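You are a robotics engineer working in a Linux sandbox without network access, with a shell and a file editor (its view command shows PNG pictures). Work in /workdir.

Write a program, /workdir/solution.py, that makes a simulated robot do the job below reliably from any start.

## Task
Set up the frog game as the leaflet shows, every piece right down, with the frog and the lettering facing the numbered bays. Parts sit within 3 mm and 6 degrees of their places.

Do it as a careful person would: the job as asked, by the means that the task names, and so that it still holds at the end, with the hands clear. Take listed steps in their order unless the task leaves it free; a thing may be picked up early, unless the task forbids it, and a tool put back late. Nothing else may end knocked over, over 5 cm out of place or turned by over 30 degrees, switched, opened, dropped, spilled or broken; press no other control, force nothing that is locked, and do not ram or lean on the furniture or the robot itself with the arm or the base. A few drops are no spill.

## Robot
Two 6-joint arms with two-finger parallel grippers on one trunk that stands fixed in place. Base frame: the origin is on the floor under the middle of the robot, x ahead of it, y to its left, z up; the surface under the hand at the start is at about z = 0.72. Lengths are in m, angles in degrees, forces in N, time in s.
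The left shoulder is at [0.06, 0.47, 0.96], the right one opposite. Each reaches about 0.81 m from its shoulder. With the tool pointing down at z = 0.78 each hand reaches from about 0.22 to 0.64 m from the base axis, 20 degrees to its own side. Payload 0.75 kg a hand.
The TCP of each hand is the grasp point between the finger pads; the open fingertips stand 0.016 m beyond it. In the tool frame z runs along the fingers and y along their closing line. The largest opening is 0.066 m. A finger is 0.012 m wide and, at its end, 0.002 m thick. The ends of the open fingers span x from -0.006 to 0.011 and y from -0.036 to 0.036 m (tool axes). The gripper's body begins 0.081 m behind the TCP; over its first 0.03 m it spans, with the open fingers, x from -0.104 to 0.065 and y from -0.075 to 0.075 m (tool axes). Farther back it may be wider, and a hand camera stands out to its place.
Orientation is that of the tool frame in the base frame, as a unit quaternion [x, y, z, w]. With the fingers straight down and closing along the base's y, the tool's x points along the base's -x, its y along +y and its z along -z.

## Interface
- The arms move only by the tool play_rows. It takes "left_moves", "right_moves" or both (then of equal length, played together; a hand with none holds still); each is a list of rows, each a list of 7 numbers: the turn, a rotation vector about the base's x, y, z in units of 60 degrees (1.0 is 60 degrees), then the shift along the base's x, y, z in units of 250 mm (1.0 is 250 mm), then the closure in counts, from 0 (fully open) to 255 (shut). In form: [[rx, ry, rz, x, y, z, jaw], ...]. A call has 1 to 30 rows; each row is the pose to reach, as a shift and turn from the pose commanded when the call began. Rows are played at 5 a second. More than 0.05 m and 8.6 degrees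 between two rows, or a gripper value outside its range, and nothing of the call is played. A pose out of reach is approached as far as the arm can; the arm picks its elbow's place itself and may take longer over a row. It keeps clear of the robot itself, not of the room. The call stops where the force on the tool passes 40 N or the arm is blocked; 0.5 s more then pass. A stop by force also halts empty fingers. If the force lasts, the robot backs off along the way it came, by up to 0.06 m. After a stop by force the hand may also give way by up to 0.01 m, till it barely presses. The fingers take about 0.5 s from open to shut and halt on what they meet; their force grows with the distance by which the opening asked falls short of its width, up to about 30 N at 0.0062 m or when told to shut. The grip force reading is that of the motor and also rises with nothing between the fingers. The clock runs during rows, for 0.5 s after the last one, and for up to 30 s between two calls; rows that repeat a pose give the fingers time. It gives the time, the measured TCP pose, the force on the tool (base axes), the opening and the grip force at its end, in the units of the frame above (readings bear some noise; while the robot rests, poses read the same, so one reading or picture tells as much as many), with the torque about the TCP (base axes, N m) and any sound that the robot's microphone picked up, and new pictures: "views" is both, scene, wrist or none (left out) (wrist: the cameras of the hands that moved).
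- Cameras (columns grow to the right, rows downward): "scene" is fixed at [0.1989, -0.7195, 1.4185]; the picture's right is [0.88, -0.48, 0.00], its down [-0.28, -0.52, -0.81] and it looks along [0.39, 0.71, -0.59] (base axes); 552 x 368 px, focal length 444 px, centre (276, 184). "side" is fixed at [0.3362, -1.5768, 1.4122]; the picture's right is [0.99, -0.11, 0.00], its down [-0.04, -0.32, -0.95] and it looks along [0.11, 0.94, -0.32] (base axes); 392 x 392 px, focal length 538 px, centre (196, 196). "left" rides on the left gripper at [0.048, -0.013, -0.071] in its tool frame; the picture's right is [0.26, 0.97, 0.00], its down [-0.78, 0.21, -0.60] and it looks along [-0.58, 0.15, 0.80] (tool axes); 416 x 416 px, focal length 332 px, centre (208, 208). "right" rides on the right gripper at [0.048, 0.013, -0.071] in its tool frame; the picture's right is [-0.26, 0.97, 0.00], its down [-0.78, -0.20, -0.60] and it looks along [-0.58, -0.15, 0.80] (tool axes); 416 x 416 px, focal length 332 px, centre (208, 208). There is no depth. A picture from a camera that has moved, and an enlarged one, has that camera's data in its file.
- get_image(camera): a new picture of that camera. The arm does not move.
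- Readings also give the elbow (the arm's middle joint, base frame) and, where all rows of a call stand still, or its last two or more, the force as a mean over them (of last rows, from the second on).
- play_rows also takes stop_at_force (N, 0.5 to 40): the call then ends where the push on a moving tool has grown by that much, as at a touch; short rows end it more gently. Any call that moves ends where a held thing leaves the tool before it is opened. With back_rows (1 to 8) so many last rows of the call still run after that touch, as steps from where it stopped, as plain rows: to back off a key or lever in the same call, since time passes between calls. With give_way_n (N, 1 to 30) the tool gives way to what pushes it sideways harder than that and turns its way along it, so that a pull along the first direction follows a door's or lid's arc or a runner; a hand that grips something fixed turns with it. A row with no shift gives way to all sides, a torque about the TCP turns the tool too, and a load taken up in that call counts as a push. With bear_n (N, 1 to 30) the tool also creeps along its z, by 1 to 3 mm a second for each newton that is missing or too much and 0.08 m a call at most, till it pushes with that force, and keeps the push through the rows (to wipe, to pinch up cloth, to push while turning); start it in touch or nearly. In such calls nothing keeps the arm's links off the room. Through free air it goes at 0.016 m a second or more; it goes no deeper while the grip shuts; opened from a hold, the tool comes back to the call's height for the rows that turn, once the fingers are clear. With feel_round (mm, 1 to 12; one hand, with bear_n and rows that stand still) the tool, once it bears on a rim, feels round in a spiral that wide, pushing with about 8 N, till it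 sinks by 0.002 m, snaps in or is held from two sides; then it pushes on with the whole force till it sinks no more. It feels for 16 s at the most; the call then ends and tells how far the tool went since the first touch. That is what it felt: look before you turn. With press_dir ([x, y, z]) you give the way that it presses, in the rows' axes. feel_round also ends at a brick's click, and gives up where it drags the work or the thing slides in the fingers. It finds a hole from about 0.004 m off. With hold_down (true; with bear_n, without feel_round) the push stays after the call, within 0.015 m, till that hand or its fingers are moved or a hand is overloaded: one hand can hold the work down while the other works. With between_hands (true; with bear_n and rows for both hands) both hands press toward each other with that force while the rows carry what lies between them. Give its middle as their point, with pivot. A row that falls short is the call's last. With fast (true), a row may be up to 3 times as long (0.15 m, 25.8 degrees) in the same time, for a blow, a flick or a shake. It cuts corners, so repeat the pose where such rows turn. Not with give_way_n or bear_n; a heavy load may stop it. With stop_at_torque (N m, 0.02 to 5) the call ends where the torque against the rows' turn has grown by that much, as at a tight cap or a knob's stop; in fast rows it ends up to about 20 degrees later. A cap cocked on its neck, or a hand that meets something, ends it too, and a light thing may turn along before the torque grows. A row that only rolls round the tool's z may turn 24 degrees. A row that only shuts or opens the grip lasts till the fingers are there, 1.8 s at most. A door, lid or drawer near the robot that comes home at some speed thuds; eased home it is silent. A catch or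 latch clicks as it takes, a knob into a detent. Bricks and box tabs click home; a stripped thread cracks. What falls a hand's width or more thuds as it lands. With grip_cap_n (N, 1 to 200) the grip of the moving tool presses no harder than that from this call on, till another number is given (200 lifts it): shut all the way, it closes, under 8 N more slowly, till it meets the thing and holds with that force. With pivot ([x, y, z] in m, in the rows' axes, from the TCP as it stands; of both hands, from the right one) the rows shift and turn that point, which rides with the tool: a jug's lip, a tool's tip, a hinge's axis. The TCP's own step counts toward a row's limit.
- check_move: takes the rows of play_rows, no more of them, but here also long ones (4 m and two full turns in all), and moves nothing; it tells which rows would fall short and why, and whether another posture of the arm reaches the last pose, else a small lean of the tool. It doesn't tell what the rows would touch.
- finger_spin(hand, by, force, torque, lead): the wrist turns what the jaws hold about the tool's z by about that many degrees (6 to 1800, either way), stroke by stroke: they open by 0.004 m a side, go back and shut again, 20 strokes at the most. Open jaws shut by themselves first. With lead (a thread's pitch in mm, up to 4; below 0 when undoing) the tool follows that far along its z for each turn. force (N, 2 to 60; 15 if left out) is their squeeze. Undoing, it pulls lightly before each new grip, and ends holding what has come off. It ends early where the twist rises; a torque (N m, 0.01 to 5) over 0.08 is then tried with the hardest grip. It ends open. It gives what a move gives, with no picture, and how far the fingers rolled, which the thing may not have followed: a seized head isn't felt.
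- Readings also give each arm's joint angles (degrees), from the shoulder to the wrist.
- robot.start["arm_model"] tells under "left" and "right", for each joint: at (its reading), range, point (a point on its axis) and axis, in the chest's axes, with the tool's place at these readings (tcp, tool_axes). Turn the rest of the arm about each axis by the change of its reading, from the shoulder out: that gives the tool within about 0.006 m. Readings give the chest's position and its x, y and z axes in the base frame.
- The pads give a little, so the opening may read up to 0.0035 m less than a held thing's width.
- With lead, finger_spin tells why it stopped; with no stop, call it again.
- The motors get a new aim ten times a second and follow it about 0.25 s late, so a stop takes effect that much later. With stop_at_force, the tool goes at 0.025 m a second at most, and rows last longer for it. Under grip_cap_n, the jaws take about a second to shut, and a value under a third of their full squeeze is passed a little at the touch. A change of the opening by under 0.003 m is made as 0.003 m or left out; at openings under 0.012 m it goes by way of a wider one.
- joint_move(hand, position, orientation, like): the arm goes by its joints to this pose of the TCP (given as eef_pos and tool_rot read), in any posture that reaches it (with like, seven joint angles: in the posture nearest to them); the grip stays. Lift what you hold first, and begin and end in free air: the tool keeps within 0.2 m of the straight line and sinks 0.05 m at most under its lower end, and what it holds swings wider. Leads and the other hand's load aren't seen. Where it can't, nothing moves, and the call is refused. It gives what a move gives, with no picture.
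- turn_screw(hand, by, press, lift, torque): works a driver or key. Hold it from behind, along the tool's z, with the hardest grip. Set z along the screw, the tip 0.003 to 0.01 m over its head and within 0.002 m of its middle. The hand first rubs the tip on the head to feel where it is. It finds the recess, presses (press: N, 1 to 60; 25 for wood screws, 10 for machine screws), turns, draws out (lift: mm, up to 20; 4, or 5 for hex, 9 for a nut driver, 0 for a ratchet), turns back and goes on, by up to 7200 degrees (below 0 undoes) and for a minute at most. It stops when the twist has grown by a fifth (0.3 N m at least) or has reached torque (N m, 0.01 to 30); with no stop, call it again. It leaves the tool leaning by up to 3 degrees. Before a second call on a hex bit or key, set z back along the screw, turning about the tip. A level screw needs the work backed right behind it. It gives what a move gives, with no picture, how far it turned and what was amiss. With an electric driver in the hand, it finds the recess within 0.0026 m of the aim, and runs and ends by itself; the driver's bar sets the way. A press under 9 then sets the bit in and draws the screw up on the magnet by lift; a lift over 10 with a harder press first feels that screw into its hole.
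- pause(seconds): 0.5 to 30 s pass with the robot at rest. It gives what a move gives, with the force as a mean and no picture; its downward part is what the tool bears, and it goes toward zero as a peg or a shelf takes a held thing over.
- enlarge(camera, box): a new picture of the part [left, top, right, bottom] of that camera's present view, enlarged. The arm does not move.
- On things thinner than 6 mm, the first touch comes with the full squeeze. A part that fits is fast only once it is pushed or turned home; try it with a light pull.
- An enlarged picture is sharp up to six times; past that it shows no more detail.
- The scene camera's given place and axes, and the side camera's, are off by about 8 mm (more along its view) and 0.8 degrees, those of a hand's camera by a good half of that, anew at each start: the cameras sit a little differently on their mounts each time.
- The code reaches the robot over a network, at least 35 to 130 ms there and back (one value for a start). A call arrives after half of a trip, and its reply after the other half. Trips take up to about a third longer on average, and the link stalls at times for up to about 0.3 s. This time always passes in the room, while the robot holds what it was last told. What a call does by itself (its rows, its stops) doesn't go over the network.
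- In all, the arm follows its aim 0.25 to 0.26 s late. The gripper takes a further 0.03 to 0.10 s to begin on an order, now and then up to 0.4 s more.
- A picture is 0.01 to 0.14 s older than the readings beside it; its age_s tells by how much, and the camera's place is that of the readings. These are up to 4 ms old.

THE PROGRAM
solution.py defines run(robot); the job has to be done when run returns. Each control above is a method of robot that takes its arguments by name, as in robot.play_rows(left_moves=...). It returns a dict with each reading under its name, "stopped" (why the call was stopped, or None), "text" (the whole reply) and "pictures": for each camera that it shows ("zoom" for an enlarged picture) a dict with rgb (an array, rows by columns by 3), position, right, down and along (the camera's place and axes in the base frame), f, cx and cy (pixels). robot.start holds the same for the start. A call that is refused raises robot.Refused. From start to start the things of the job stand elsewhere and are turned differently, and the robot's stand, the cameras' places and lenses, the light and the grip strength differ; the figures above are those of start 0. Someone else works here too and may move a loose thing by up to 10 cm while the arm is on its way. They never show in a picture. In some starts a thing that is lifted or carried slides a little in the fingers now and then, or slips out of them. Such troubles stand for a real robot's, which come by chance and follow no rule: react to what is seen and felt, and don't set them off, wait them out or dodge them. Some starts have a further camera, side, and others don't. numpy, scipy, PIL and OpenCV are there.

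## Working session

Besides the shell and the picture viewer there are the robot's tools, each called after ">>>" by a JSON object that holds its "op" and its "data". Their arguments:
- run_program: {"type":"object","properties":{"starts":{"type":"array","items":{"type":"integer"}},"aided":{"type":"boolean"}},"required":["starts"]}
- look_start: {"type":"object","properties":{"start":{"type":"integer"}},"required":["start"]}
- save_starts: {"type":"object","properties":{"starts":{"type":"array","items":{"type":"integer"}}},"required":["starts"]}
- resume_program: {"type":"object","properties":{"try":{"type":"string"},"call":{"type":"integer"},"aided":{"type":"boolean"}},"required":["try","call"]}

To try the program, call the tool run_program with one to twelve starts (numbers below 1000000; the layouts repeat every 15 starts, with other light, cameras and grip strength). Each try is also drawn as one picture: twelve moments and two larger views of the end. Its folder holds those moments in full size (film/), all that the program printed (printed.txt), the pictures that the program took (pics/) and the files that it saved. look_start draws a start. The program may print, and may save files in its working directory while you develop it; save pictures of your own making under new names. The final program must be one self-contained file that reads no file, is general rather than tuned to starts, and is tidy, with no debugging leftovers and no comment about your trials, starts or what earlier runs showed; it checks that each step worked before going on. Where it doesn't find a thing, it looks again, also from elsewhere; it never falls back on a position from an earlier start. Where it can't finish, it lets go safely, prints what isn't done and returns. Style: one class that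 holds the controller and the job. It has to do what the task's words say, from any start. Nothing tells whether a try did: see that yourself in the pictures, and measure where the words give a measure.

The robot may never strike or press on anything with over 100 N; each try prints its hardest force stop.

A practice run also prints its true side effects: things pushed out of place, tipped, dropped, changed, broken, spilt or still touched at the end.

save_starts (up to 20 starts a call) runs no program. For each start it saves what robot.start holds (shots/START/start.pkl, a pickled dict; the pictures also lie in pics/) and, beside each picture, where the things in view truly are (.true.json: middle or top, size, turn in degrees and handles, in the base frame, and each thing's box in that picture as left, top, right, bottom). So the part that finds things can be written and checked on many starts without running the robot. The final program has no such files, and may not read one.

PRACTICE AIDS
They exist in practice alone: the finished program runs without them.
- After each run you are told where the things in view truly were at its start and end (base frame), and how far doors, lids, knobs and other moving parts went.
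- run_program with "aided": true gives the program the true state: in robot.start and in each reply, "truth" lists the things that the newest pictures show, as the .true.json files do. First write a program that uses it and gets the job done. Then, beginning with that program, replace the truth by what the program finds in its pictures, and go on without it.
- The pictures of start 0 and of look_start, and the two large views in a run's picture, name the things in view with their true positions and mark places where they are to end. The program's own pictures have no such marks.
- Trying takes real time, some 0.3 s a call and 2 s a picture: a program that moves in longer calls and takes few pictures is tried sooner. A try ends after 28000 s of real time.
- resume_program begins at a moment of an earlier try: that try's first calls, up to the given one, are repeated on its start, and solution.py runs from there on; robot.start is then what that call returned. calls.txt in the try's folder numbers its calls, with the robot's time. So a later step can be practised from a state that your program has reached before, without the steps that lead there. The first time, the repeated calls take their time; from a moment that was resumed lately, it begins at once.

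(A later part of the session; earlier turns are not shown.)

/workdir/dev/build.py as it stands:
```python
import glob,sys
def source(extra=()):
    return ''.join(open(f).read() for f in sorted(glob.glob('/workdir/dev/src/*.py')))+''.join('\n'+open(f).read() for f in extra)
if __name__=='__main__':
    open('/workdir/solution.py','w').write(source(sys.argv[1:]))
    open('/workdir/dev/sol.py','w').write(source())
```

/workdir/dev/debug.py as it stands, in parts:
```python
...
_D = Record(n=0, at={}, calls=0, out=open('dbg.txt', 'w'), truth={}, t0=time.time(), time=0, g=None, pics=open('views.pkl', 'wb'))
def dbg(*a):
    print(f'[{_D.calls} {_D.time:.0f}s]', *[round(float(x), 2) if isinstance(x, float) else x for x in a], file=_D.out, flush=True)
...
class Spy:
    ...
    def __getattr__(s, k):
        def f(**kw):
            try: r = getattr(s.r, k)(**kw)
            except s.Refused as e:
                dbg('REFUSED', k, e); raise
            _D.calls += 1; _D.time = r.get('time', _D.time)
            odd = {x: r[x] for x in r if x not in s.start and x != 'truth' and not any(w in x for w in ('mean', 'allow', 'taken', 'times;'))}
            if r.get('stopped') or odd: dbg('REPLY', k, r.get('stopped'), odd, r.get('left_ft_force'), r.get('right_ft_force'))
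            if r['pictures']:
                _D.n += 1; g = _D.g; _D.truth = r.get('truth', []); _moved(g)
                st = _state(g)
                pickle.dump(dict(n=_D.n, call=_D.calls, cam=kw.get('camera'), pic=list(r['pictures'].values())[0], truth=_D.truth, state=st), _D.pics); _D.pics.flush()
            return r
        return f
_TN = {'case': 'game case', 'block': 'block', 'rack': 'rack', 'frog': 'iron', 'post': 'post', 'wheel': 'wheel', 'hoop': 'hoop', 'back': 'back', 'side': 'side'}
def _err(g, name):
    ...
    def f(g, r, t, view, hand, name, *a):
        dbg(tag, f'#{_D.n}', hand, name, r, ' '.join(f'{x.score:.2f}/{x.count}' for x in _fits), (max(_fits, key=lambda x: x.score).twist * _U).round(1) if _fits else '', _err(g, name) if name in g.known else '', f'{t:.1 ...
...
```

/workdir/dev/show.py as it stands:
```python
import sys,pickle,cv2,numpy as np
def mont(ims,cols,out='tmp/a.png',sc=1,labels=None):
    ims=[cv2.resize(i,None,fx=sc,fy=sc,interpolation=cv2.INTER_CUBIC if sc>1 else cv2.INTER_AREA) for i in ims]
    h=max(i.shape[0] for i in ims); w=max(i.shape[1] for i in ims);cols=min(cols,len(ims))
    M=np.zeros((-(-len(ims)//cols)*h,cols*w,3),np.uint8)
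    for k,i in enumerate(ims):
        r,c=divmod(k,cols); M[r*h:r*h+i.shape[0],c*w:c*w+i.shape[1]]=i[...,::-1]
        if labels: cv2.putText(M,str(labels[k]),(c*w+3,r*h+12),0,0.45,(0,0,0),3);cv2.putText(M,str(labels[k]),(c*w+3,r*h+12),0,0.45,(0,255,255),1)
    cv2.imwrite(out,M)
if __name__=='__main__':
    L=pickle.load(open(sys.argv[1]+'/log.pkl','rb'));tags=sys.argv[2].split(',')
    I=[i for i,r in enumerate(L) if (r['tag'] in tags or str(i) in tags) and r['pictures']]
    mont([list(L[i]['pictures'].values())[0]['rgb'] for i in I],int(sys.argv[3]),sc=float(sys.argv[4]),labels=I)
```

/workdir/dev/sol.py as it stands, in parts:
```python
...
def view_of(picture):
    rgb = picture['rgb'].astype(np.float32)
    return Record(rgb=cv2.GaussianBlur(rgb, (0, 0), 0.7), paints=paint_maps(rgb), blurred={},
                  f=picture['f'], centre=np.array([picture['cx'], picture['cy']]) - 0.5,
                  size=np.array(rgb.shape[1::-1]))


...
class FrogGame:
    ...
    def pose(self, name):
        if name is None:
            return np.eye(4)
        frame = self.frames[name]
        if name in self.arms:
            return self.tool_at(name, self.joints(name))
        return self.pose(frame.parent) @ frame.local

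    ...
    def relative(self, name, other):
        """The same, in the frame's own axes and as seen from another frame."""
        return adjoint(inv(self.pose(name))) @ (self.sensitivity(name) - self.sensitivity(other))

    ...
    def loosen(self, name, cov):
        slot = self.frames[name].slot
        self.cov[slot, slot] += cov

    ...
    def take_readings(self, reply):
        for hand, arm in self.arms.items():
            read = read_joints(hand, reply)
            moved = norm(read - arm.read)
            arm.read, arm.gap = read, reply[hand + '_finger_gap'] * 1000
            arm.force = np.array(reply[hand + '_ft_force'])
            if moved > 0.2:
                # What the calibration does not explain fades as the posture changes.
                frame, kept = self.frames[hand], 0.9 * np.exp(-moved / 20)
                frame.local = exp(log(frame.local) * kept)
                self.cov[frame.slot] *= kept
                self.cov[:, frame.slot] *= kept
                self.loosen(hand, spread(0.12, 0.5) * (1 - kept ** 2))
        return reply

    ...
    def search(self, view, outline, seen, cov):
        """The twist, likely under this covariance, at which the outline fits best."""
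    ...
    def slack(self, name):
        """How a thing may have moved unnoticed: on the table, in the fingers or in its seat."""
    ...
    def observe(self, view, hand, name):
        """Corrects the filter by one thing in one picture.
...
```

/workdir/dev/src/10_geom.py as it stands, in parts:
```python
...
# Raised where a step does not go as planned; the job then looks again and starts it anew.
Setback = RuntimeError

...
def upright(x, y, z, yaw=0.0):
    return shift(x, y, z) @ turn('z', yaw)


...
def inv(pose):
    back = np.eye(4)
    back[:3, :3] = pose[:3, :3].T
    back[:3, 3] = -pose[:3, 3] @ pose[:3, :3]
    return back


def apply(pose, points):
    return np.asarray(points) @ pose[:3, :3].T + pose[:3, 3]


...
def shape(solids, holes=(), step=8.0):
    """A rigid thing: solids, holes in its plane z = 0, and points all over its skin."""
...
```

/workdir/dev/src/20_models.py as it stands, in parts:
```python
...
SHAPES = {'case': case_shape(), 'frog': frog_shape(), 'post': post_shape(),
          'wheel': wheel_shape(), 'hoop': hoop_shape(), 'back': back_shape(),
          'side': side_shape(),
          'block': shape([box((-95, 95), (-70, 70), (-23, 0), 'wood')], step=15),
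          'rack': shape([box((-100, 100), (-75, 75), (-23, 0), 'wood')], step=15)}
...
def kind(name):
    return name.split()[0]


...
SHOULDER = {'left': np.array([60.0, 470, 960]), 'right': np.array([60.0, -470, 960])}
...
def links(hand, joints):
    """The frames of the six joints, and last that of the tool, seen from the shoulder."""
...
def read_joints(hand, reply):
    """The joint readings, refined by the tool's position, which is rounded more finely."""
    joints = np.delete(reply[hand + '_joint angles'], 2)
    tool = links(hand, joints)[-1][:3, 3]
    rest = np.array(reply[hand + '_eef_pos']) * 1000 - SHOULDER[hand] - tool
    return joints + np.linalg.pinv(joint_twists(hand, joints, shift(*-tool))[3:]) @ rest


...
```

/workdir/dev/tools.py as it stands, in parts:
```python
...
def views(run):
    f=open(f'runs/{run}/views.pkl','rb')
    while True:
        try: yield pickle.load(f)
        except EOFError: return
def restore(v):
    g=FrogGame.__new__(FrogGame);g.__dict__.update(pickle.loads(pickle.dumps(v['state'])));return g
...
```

```bash
cd /workdir && ls runs/021_start133/film | tail -4; for s in 132 134; do echo == $s; grep -B3 "SETBACK" runs/021_start$s/dbg.txt | grep -E "obs|SETB|WORK" | sed -E 's/ +/ /g; s/RuntimeError//' | cut -c1-165 | head -14; done
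```

```text
08_594s.png
09_778s.png
10_867s.png
11_1007s.png
== 132
[104 274s] obs #33 left case True 0.88/142 [ 0.2 -0. -0. -0.4 -0.6 -0.1] err [-4.8 2.9 0.1] yaw 0.3 tilt 0 0.0s
[104 274s] obs #33 left post 1 False 0.15/65 0.14/65 [-0.5 0.6 -1. -0.8 -0.4 0.1] err [-5.1 2.3 0.6] yaw 1.0 tilt 0 0.1s
[104 274s] SETBACK None [66.1, 7.2]
[142 363s] obs #46 left post 2 True 0.94/86 [-2.2 0.7 -1.3 -1.4 -4.9 -1.9] err [-4.7 0.6 -1.1] yaw 0.2 tilt 1 0.0s
[146 376s] obs #47 left case False 0.36/201 0.35/207 [-0.3 -0.1 -0.1 0. -0.3 -0.6] err [-4.7 3. 0. ] yaw 0.2 tilt 0 0.1s
[146 376s] SETBACK None [66.1, 7.0]
[154 396s] obs #49 left post 2 True 0.93/64 [ 1.3 1.2 1.3 -1.2 1.6 -1.2] err [-5.5 1.2 -1.3] yaw 1.4 tilt 3 0.0s
[158 408s] obs #50 left case False 0.47/200 0.47/200 [-0.1 0. 0.1 0.6 -0.7 -0.4] err [-4.7 3. 0. ] yaw 0.2 tilt 0 0.1s
[158 408s] SETBACK None [66.1, 7.0]
[166 428s] obs #52 left post 2 True 0.60/68 0.61/68 [ 0.6 -0.6 -0.6 -1.6 0.5 -0.9] err [-5.4 2.5 -0.2] yaw 1.2 tilt 2 0.1s
[170 440s] obs #53 left case False 0.42/158 0.41/160 [-0.1 0.2 -0.2 1.3 1. -0.4] err [-4.7 3. 0. ] yaw 0.2 tilt 0 0.1s
[170 440s] SETBACK None [66.1, 7.0]
[211 543s] obs #66 left case True 0.89/116 [ 0.3 0.1 -0. 0.1 0.1 0.7] err [-5. 3. 0.1] yaw 0.2 tilt 0 0.0s
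[211 543s] obs #66 left post 2 False 0.53/66 0.53/66 [-1.3 2.1 -0.4 -1.7 -0.7 -1.1] err [-5.9 2.5 -0.3] yaw 1.2 tilt 0 0.1s
== 134
[138 385s] obs #43 left post 1 False 0.53/30 0.43/44 [ 0.3 -0.4 1. 2.5 0.7 -2.9] err [ 5.3 -0.3 -2.3] yaw -3.9 tilt 2 0.1s
[139 385s] obs #44 right case True 0.58/64 0.63/64 [ 0. -0. -0.1 0.2 0.3 0.5] err [1.9 0.5 0. ] yaw 0.5 tilt 0 0.1s
[139 385s] obs #44 right post 1 False 0.02/52 0.02/52 [ 0.5 -1.8 0.3 -1. 0.1 -0.1] err [ 5. -0.3 -2.7] yaw -3.8 tilt 2 0.1s
[139 385s] SETBACK None [65.8, 7.0]
[148 414s] obs #46 left case True 0.86/166 [ 0.2 -0.1 0.1 0.1 -0.1 0.1] err [1.9 0.6 0. ] yaw 0.5 tilt 0 0.0s
[148 414s] obs #46 left post 1 False 0.41/68 0.45/68 [ 3.1 -5.3 2.7 9.2 2.2 -0.8] err [ 5.8 -0.5 -2.4] yaw -4.5 tilt 2 0.1s
[148 414s] SETBACK None [65.8, 7.0]
[155 430s] obs #48 left case True 0.84/161 0.84/161 [ 0.1 -0.1 0. 0.1 0.2 0.1] err [1.9 0.6 0. ] yaw 0.5 tilt 0 0.1s
[155 430s] obs #48 left post 1 False 0.11/72 0.11/71 [-0.2 -4.8 -0.4 5. -0.3 3.3] err [ 5.1 -0.4 -3. ] yaw -4.7 tilt 2 0.1s
[155 430s] SETBACK None [65.8, 7.0]
[174 484s] obs #54 left post 1 True 0.78/37 0.81/39 [ 2.9 -2.7 -3.1 4.5 2.3 -4.7] err [ 2.3 -1.6 -4.7] yaw -1.4 tilt 1 0.1s
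[175 484s] obs #55 right block True 0.67/75 0.68/74 [-0.5 -0.2 0.4 -1.3 -1.7 -1.2] err [2.1 0.1 0.2] yaw 0.3 tilt 0 0.1s
[175 484s] obs #55 right post 1 True 0.45/28 0.62/39 [-2.2 -4.3 0.1 0.3 -0.8 11.5] err [ 2.8 -1.2 5.3] yaw -0.6 tilt 1 0.0s
[175 484s] SETBACK None [65.8, 7.0]
```

View /workdir/runs/021_start133/film.png

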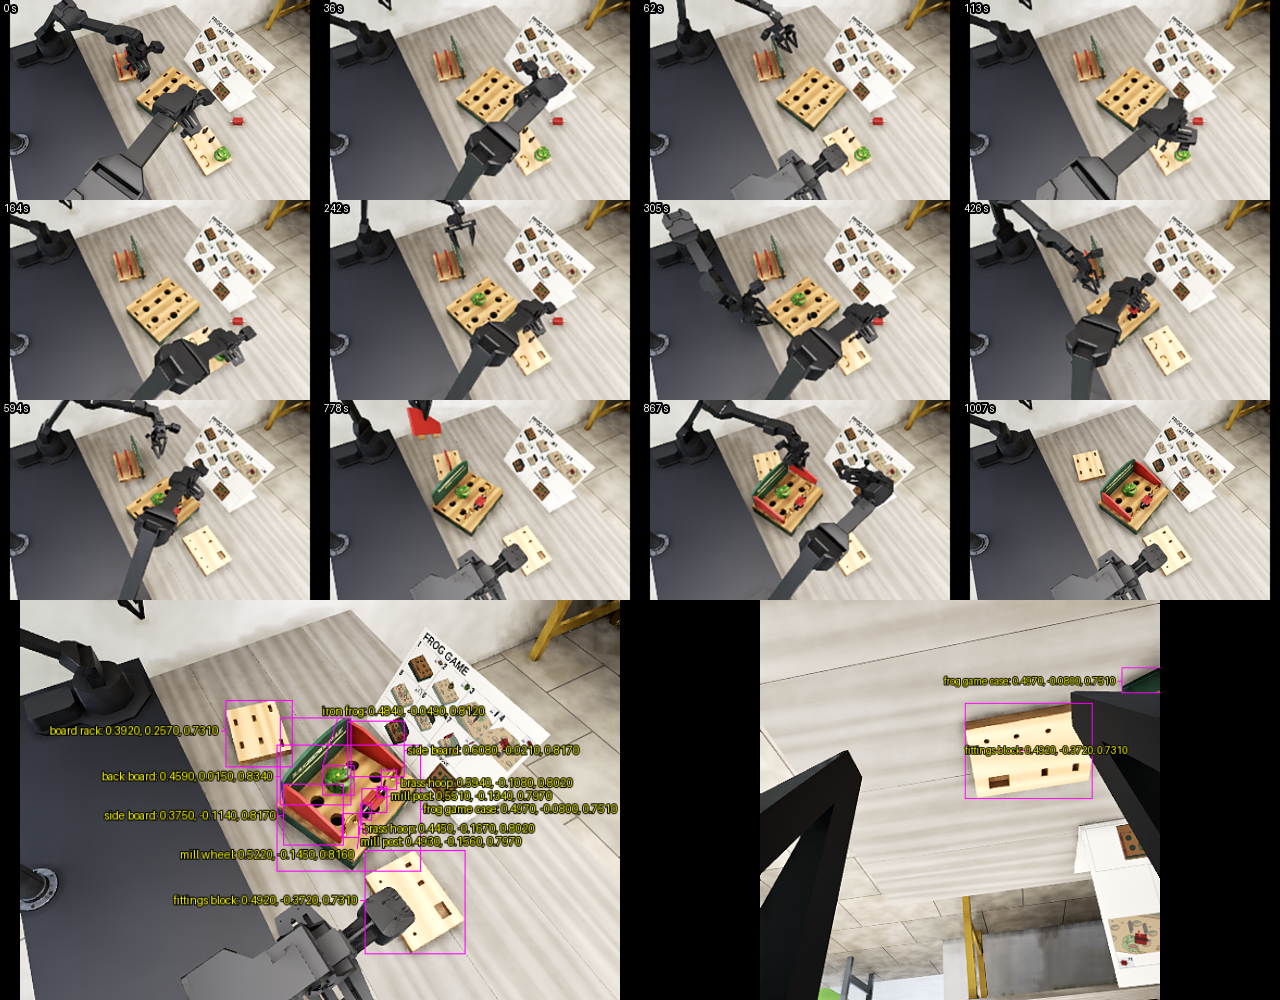

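```bash
cd /workdir && cat dev/view.py; SC=1 COLS=4 python3 dev/view.py 021_start132 33:post_1 47:case 50:case 66:post_2 && cp tmp/a.png tmp/b.png && SC=1 COLS=4 python3 dev/view.py 021_start134 43:post_1 44:post_1 46:post_1 48:post_1 && python3 -c "
import cv2,numpy as np
a,b=cv2.imread('tmp/b.png'),cv2.imread('tmp/a.png');w=min(a.shape[1],b.shape[1]);cv2.imwrite('tmp/a.png',np.vstack([a[:,:w],b[:,:w]]))"
```

```text
from tools import *
# view.py RUN n[:name,name | :@paint] ...   env SC scale, COLS
import os
A=[a.split(':') for a in sys.argv[2:]];V={v['n']:v for v in views(sys.argv[1]) if str(v['n']) in [a[0] for a in A]};ims=[];sc=float(os.environ.get('SC',1))
for a in A:
    v=V[int(a[0])];g=restore(v);view=view_of(v['pic']);h=v['cam'];im=cv2.resize(v['pic']['rgb'],None,fx=sc,fy=sc,interpolation=cv2.INTER_CUBIC)
    for n in a[1].replace('_',' ').split(',') if a[1:] else []:
        if n[0]=='@': im=cv2.resize(np.dstack([view.paints[n[1:]]*255]*3).astype('u1'),None,fx=sc,fy=sc);continue
        if n in OTHER:
            for _,T,form in g.arm_parts(n,g.joints(n),g.arms[n].gap):
                for s in form.solids:
                    p=apply(inv(g.pose(h+' camera'))@T,s.hull.points)
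                    if p[:,2].min()>1:cv2.polylines(im,[(cv2.convexHull(project(view,p).astype('f4'))*sc).astype(int)],1,(255,255,0),1,cv2.LINE_AA)
            continue
        if n[0]=='?': n=n[1:];print(a,g.discover(view,h,n))
        elif n[0]=='=': n=n[1:]
        else: print(a[0],n,g.observe(view,h,n))
        if n in g.known: draw(g,view,g.pose(h+' camera'),g.pose(n),g.members(n),sc,im)
    ims.append(im)
mont(ims,int(os.environ.get('COLS',4)),labels=[a[0] for a in A])
33 post 1 False
47 case False
50 case False
66 post 2 False
43 post 1 False
44 post 1 False
46 post 1 False
48 post 1 False
```

View /workdir/tmp/a.png

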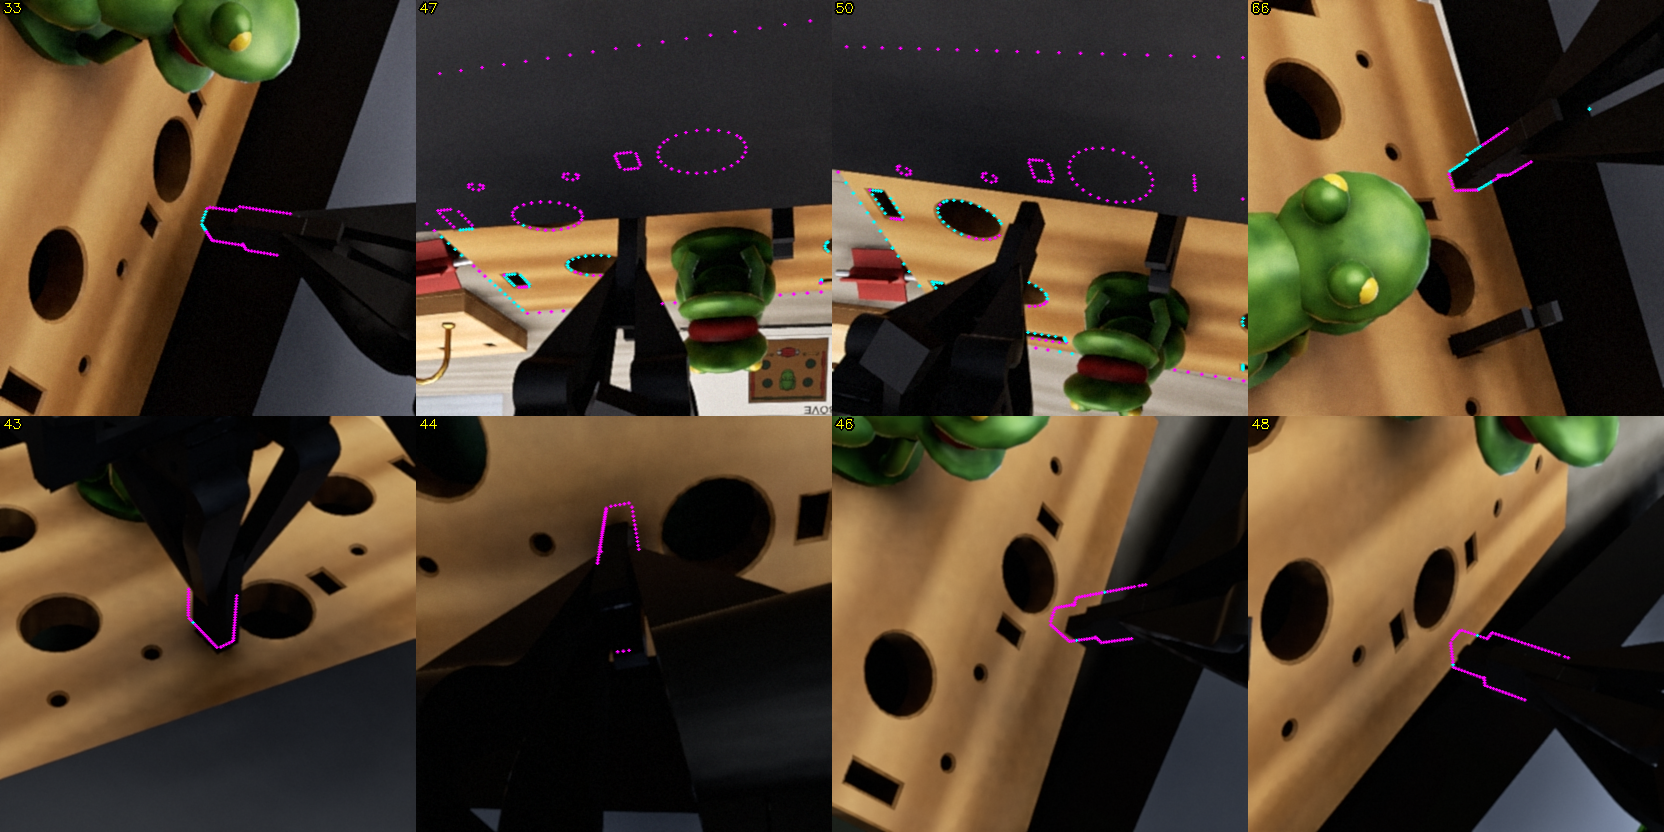

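```bash
cd /workdir && F() { sed -E 's/ +/ /g; s/RuntimeError//' | cut -c1-150; }; echo == 134; awk '/SEAT right post 1/{f=1} f' runs/021_start134/dbg.txt | grep -vE "case True" | head -10 | F; echo == 122; awk '/TAKE right hoop 1/{f=1} f' runs/021_start122/dbg.txt | grep -vE "case True|block True" | sed -n '8,26p' | F; echo == 125; grep -E "WORKED (frog|hoop 1)|SETBACK|REPLY|settle" runs/021_start125/dbg.txt | grep -B2 -E "SETBACK|REPLY" | F;  grep -B3 SETBACK runs/021_start125/dbg.txt | tail -4 | F
```

```text
== 134
[121 325s] SEAT right post 1 case (252.3,48.0,782.1 y-168.5)
[126 348s] obs #39 left post 1 True 0.91/83 [ 1.4 -0.5 -2.9 0.6 4.5 -0.2] err [ 0.8 -2. -0.1] yaw -2.4 tilt 0 0.0s
[127 350s] glide right [ 0.08 0.14 -0.13] [ 6.9 20.3 -3.1]
[130 361s] obs #40 left post 1 True 0.89/68 [-1.6 0.8 -1.4 -1.4 -1.6 0.6] err [ 2.3 -0.7 0.3] yaw -4.0 tilt 2 0.0s
[131 364s] glide right [-0.72 -0.89 -1.88] [ -6.1 -16.9 0.2]
[132 364s] obs #41 left post 1 True 0.57/69 0.53/80 [-0. 0.3 -0.5 -0.6 0. -0.4] err [1.8 0.1 1. ] yaw -3.8 tilt 0 0.1s
[133 364s] obs #42 right post 1 True 0.67/74 0.74/73 [-0.4 -1.3 -1.2 -4.5 1. -0.1] err [ 5. 0.2 -1.8] yaw -4.1 tilt 0 0.1s
[134 367s] glide right [-0.29 -1.5 -0.16] [ 7.3 19.6 -3.8]
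[134 367s] settle right [-0.29 -1.5 -0.16] [0.35 0.01 0.2 ] [ 70. 48. 58. 1. 75. -126.]
[137 385s] WORKED post 1 None [-0.34 0.29 -1.25 -4.95 1.19 -0.32] [3.3 8.9 4.5]
== 122
[216 545s] settle right [ 0.07 -0.05 -0.02] [-0.11 -0.04 0.19] [ 34. 28. 108. 12. 39. 116.]
[217 547s] gap right 0 4.6
[218 551s] glide right [ 0.66 0.32 -0.69] [ 0.3 0.4 -7.6]
[219 554s] glide right [ 0.25 -0.48 0.64] [ 1.5 2.7 -6.7]
[219 554s] ADVANCE hoop 1
[219 554s] SEAT right hoop 1 case (293.3,57.8,782.1 y-71.8)
[224 572s] obs #69 left hoop 1 True 0.88/119 [-0.4 -0.2 1.1 3.2 -2.4 -1.2] err [ 4.2 -0.2 -1.2] yaw 0.9 tilt 0 0.1s
[225 574s] glide right [-0.25 -0.78 -4.16] [ -5.1 -10.7 0.5]
[227 577s] obs #70 left hoop 1 True 0.80/78 0.86/75 [ 0.5 -1. 0.6 13. 0.3 -5.9] err [ 4.5 0.7 -0.4] yaw 0.1 tilt 0 0.1s
[228 580s] glide right [0.08 0.14 1.51] [-0.4 -2.6 -5.2]
[229 580s] obs #71 left hoop 1 True 0.66/79 0.80/73 [ 0.1 -1.4 0.5 12.6 -0.9 -5.4] err [ 7.2 -9. -4.4] yaw 0.7 tilt 0 0.1s
[230 580s] obs #72 right hoop 1 True 0.48/40 0.63/41 [ 0.3 11.9 -1.5 -12.3 -0.1 -2.3] err [ 4.5 -1.7 -7.5] yaw -0.5 tilt 0 0.1s
[230 580s] SETBACK None [65.7, 4.6]
[232 586s] glide right [ 0.7 -0.04 0.43] [ 1.4 2. -7. ]
[234 591s] ADVANCE hoop 1
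[234 591s] SEAT right hoop 1 case (293.4,57.9,782.0 y108.2)
[239 611s] obs #74 left hoop 1 True 0.73/174 0.75/170 [ -0.6 -5.8 -1.1 -10.3 -2.3 1.5] err [ 5.1 1.5 -0.9] yaw 0.1 tilt 7 0.1s
[240 614s] glide right [ 0. 0.47 -0.9 ] [ -7.4 -17.6 -0.7]
[243 623s] obs #75 left hoop 1 True 0.83/165 0.84/166 [ 2.5 -0.5 0.9 -1.7 3.2 -0.7] err [ 4.7 1. -0.6] yaw 0.4 tilt 2 0.1s
== 125
[56 151s] settle right [1.27 1.99 2.98] [-0.37 -0.07 0.25] [ 53. 42. 68. 19. 56. -58.]
[61 179s] WORKED frog None [ 1.47 0.13 -1.68 1.26 5.94 5.9 ] [-2.3 -3.1 15.4]
[63 179s] SETBACK None [66.0, 39.6]
--
[213 552s] settle right [0.37 0.11 0.49] [ 0.08 -0.12 -0.13] [60. 25. 98. 0. 58. 46.]
[217 572s] WORKED hoop 1 None [-0.93 0.82 0.13 -3.41 -3.45 1.75] [-2.1 -2.6 18.2]
[219 572s] SETBACK None [66.0, 4.6]
--
[253 650s] settle right [-0.15 0.52 -0.06] [-0.01 0.25 -0.23] [ 20. 19. 123. -8. 45. -27.]
[268 692s] settle right [ 0.32 -0.52 -0.63] [ 0.12 0.07 -0.08] [ 47. 50. 51. -5. 70. -146.]
[284 726s] SETBACK None [25.3, 21.8]
--
[405 1042s] settle left [-0.46 -0.39 0.76] [0.13 0.11 0.05] [ 34. 44. 60. -8. 93. -24.]
[425 1088s] settle left [0.57 0.93 0.72] [ 0.13 0.22 -0.14] [ 42. 36. 92. -20. 50. -87.]
[427 1093s] REPLY play_rows stopped in row 12 (left hand): the force on the tool passed its limit at 40 N (the readings are from after the stop); the 
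[428 1096s] REPLY play_rows None {'stops so far': '1, the hardest at 40 N'} [-7.3, 26.5, 5.6] [0.3, -0.7, 0.3]
[429 1097s] REPLY play_rows None {'stops so far': '1, the hardest at 40 N'} [22.1, -26.0, -8.4] [-0.2, -0.8, 0.7]
[430 1099s] REPLY play_rows None {'stops so far': '1, the hardest at 40 N'} [15.4, -19.9, -5.6] [0.4, -1.4, 0.0]
[431 1103s] REPLY play_rows None {'stops so far': '1, the hardest at 40 N'} [3.3, -2.7, -6.9] [0.5, -0.9, 0.0]
[433 1104s] REPLY joint_move None {'stops so far': '1, the hardest at 40 N'} [-0.6, 1.5, -1.0] [-0.1, -0.6, 0.2]
[434 1107s] REPLY play_rows None {'stops so far': '1, the hardest at 40 N'} [8.9, -12.8, 2.1] [0.3, -1.1, 0.0]
[435 1108s] REPLY play_rows None {'stops so far': '1, the hardest at 40 N'} [11.4, -17.7, 6.0] [0.7, -1.5, -0.2]
[437 1112s] REPLY play_rows None {'stops so far': '1, the hardest at 40 N'} [10.9, -16.3, 4.7] [-3.0, -1.3, -6.8]
[438 1113s] REPLY play_rows None {'stops so far': '1, the hardest at 40 N'} [1.8, -3.0, -0.6] [-2.5, -0.6, -5.8]
[439 1116s] REPLY play_rows None {'stops so far': '1, the hardest at 40 N'} [0.4, -0.8, 4.3] [-1.7, -0.1, -4.7]
[441 1119s] REPLY play_rows None {'stops so far': '1, the hardest at 40 N'} [-7.3, 9.1, 1.7] [-1.9, -0.7, -4.5]
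[443 1123s] REPLY play_rows None {'stops so far': '1, the hardest at 40 N'} [-10.9, 12.8, 3.7] [-1.6, -0.3, -2.3]
[443 1123s] settle left [-0.66 -0.31 0.62] [-0.09 -0.08 0.14] [ 50. 58. 50. -15. 67. -108.]
[444 1125s] REPLY play_rows None {'stops so far': '1, the hardest at 40 N'} [-7.7, 5.5, 4.7] [-1.3, 0.1, -2.0]
[445 1128s] REPLY play_rows None {'stops so far': '1, the hardest at 40 N'} [-9.1, 28.1, 3.9] [-2.4, -0.6, -2.2]
[446 1131s] REPLY play_rows None {'stops so far': '1, the hardest at 40 N'} [-1.7, 21.1, 2.5] [-1.7, 0.2, -1.2]
[447 1132s] REPLY play_rows None {'stops so far': '1, the hardest at 40 N'} [8.1, -17.9, -2.1] [-1.4, -0.7, -1.3]
[448 1134s] REPLY play_rows None {'stops so far': '1, the hardest at 40 N'} [-0.5, 0.4, -1.0] [-0.8, -0.2, -2.1]
[449 1137s] REPLY play_rows None {'stops so far': '1, the hardest at 40 N'} [2.8, -3.1, -6.8] [0.3, 1.8, 0.3]
[451 1144s] REPLY play_rows None {'stops so far': '1, the hardest at 40 N'} [4.9, -1.3, 4.4] [0.6, 0.8, -0.8]
[452 1146s] REPLY play_rows None {'stops so far': '1, the hardest at 40 N'} [4.2, -1.5, 4.9] [-0.4, 1.3, 0.5]
[453 1148s] REPLY play_rows None {'stops so far': '1, the hardest at 40 N'} [2.7, -1.0, 1.7] [0.6, 0.9, 1.1]
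[454 1150s] REPLY play_rows None {'stops so far': '1, the hardest at 40 N'} [1.7, -0.6, 1.7] [-2.9, 0.4, 0.3]
[282 723s] obs #95 left back board True 0.93/72 [ 0.4 -0. 0.1 0.1 -0.1 0.1] err [-1.1 -6.8 0.5] yaw -0.9 tilt 0 0.0s
[283 726s] glide left [-1. 0.82 -1.41] [1.7 0.4 4.4]
[284 726s] obs #96 left rack False 0.52/110 0.51/110 [-0.3 -0.5 -0. -1.1 -0.5 -0. ] err [-0.5 -5.8 0.5] yaw -1.0 tilt 0 0.1s
[284 726s] SETBACK None [25.3, 21.8]
```

```bash
cd /workdir && sed -i "s/'taken', 'times;')/'taken', 'times;', 'stops so')/; /^_pre('back_off'/d" dev/debug.py && cat >> dev/debug.py <<'E'
_print = print
def print(*a, **k):
    if a and a[0] == 'Setback:':
        dbg('SETBACK', a[1], [round(x.gap, 1) for x in _D.g.arms.values()], '>'.join(f.name for f in traceback.extract_tb(a[1].__traceback__) if f.name not in ('new', 'persist')))
    _print(*a, **k)
E
SC=1 COLS=4 python3 dev/view.py 021_start122 69:hoop_1 70:hoop_1 71:hoop_1 72:hoop_1 && cp tmp/a.png tmp/b.png && SC=1 COLS=4 python3 dev/view.py 021_start134 39:post_1,right 40:post_1 41:post_1 42:post_1,right && python3 -c "
import cv2,numpy as np
a,b=cv2.imread('tmp/b.png'),cv2.imread('tmp/a.png');w=min(a.shape[1],b.shape[1]);cv2.imwrite('tmp/a.png',np.vstack([a[:,:w],b[:,:w]]))"; grep -E "SETBACK|TAKE|SEAT|face|WORKED" runs/021_start122/dbg.txt | awk '/TAKE right hoop 1/{f=1} f' | sed -E 's/ +/ /g' | cut -c1-120 | head -9
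```

```text
69 hoop 1 True
70 hoop 1 True
71 hoop 1 True
72 hoop 1 True
39 post 1 True
40 post 1 True
41 post 1 True
42 post 1 True
[209 528s] TAKE right hoop 1 w 6 cost 0.16 z [ 0. 0.17 -0.98] (392.5,-230.3,742.9 y-91.2)
[219 554s] SEAT right hoop 1 case (293.3,57.8,782.1 y-71.8)
[230 580s] SETBACK None [65.7, 4.6]
[234 591s] SEAT right hoop 1 case (293.4,57.9,782.0 y108.2)
[250 641s] WORKED hoop 1 None [ 0.15 0.12 -0.27 -0.22 0.13 -0.6 ] [-0.8 -0.8 5.7]
[254 644s] SETBACK None [65.7, 21.7]
[256 648s] face right False [ 66. 57. 43. -4. 85. -41.] 68.2s
[256 648s] face right False [ 66. 57. 43. -4. 85. -41.] 64.3s
[256 648s] SETBACK None [65.7, 21.7]
```

View /workdir/tmp/a.png

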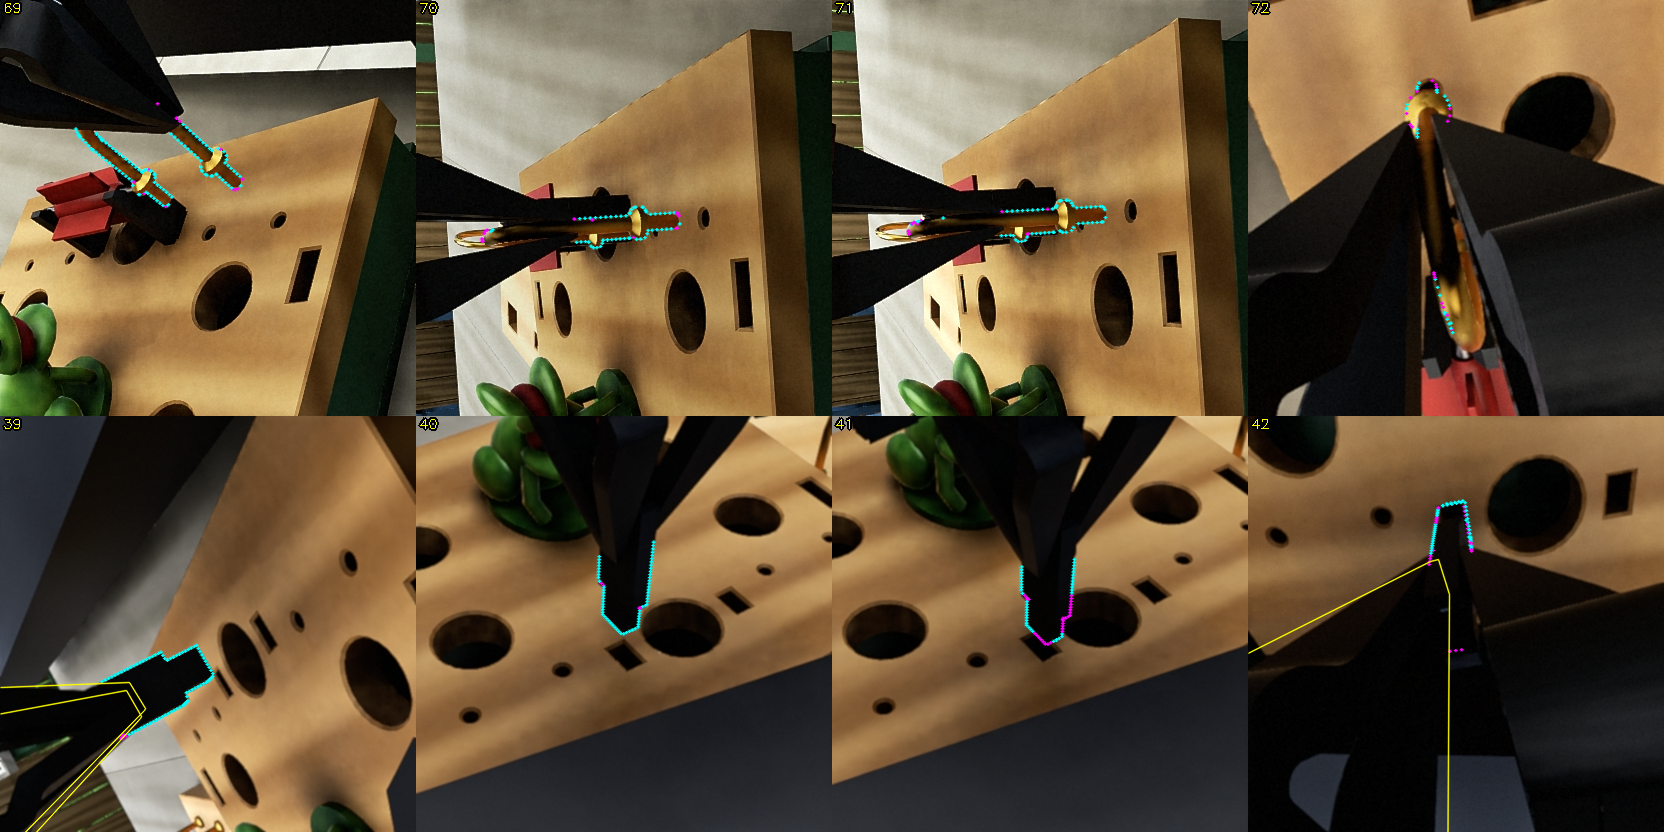

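```bash
cd /workdir && cat > dev/replay.py <<'E'
# replay.py RUNPREFIX [-v]: replays the looks of each seating and compares part-vs-case with the truth
from tools import *
import re,glob,collections
TN={'frog':'iron'};R=collections.defaultdict(list);verbose='-v' in sys.argv
def rel(g,name,truth):
    T=[t for t in truth if TN.get(kind(name),kind(name)) in t['name']];C=[t for t in truth if 'game case' in t['name']]
    if not T or not C:return None
    c=apply(g.pose(name),SHAPES[kind(name)].centre);t=min(T,key=lambda t:norm(np.array(t['centre'])*1000-c))
    K=g.pose('case');return apply(inv(K),c)-apply(inv(upright(*np.array(C[0]['centre'])*1000+[0,0,31],C[0]['yaw'])),np.array(t['centre'])*1000)
for d in sorted(glob.glob('runs/'+sys.argv[1]+'*')):
    eps=[];cur=None
    for l in open(d+'/dbg.txt'):
        m=re.search(r'\] SEAT (\w+) (.*) case \(',l)
        if m:cur=(m[1],m[2],[]);eps.append(cur) if not eps or eps[-1][1]!=m[2] else 0
        elif 'WORKED' in l or 'SETBACK' in l:cur=None
        m=re.search(r'obs #(\d+)',l)
        if m and cur and int(m[1]) not in cur[2]:cur[2].append(int(m[1]))
    need={n for e in eps for n in e[2]};V={v['n']:v for v in views(d[5:]) if v['n'] in need}
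    for hand,name,ns in eps:
        if len(ns)<3:continue
        g=restore(V[ns[0]]);log_=[]
        for i,n in enumerate(ns):
            v=V[n];A=v['state']['arms'];r={}
            for h,a in A.items():r|={h+'_joint angles':np.insert(a.read,2,0),h+'_eef_pos':(links(h,a.read)[-1][:3,3]+SHOULDER[h])/1000,h+'_finger_gap':a.gap/1000,h+'_ft_force':a.force}
            g.take_readings(r);view=view_of(v['pic'])
            if i==len(ns)-2:g.loosen(name,g.slack(name)/100)
            a=g.observe(view,v['cam'],'case');b=g.observe(view,v['cam'],name);e=rel(g,name,v['truth'])
            M=g.relative(name,'case');sd=np.sqrt(np.linalg.eigvalsh((M@g.cov@M.T)[3:,3:])[-1])
            log_.append(f"#{n}{str(a)[0]}{str(b)[0]} {sd:.1f} {e.round(1) if e is not None else ''}")
            if e is not None:last=e
        R[kind(name)].append(last)
        if verbose or norm(last[:2])>2.2:print(d[-3:],name,re.sub(' +',' ',' '.join(log_)))
for k,E in R.items():E=np.array(E);print(k,len(E),'mean',E.mean(0),'sd',E.std(0),'max',norm((E-E.mean(0))[:,:2],axis=1).max().round(1))
E
python3 dev/replay.py 021 | cut -c1-200
```

```text
122 post 1 #36TT 1.1 [ 1.8 -0.3 -0.7] #37TT 0.5 [0.4 0.3 0.7] #38TT 0.7 [ 0.9 -0.1 0.4] #39TT 1.4 [ 0. -2.7 1.4]
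122 hoop 1 #69TT 1.1 [ 1.9 -1.4 -1.2] #70TT 0.7 [ 1.1 -0.8 -0.4] #71TT 2.1 [ 6.3 -1. -1.9] #72TT 1.3 [ 3. -1.3 -5.9]
134 post 1 #39TT 1.0 [ 1.8 -1.2 -0.1] #40TT 0.6 [0.6 0.3 0.3] #41TT 0.7 [-0.2 -0.1 1. ] #42TT 2.2 [ 0.3 3.3 -2.7]
frog 6 mean [-0.08  0.06  0.32] sd [0.33 0.49 0.43] max 0.9
post 9 mean [0.58 0.32 0.43] sd [0.55 1.57 1.25] max 3.1
wheel 4 mean [0.03 0.37 0.3 ] sd [0.66 0.51 0.29] max 1.4
hoop 7 mean [ 0.06  0.13 -1.04] sd [1.36 0.79 2.11] max 3.3
back 3 mean [ 0.89  0.28 -0.07] sd [0.75 0.46 0.46] max 1.1
side 6 mean [ 0.04 -0.11  0.34] sd [0.37 0.4  0.24] max 1.0
```

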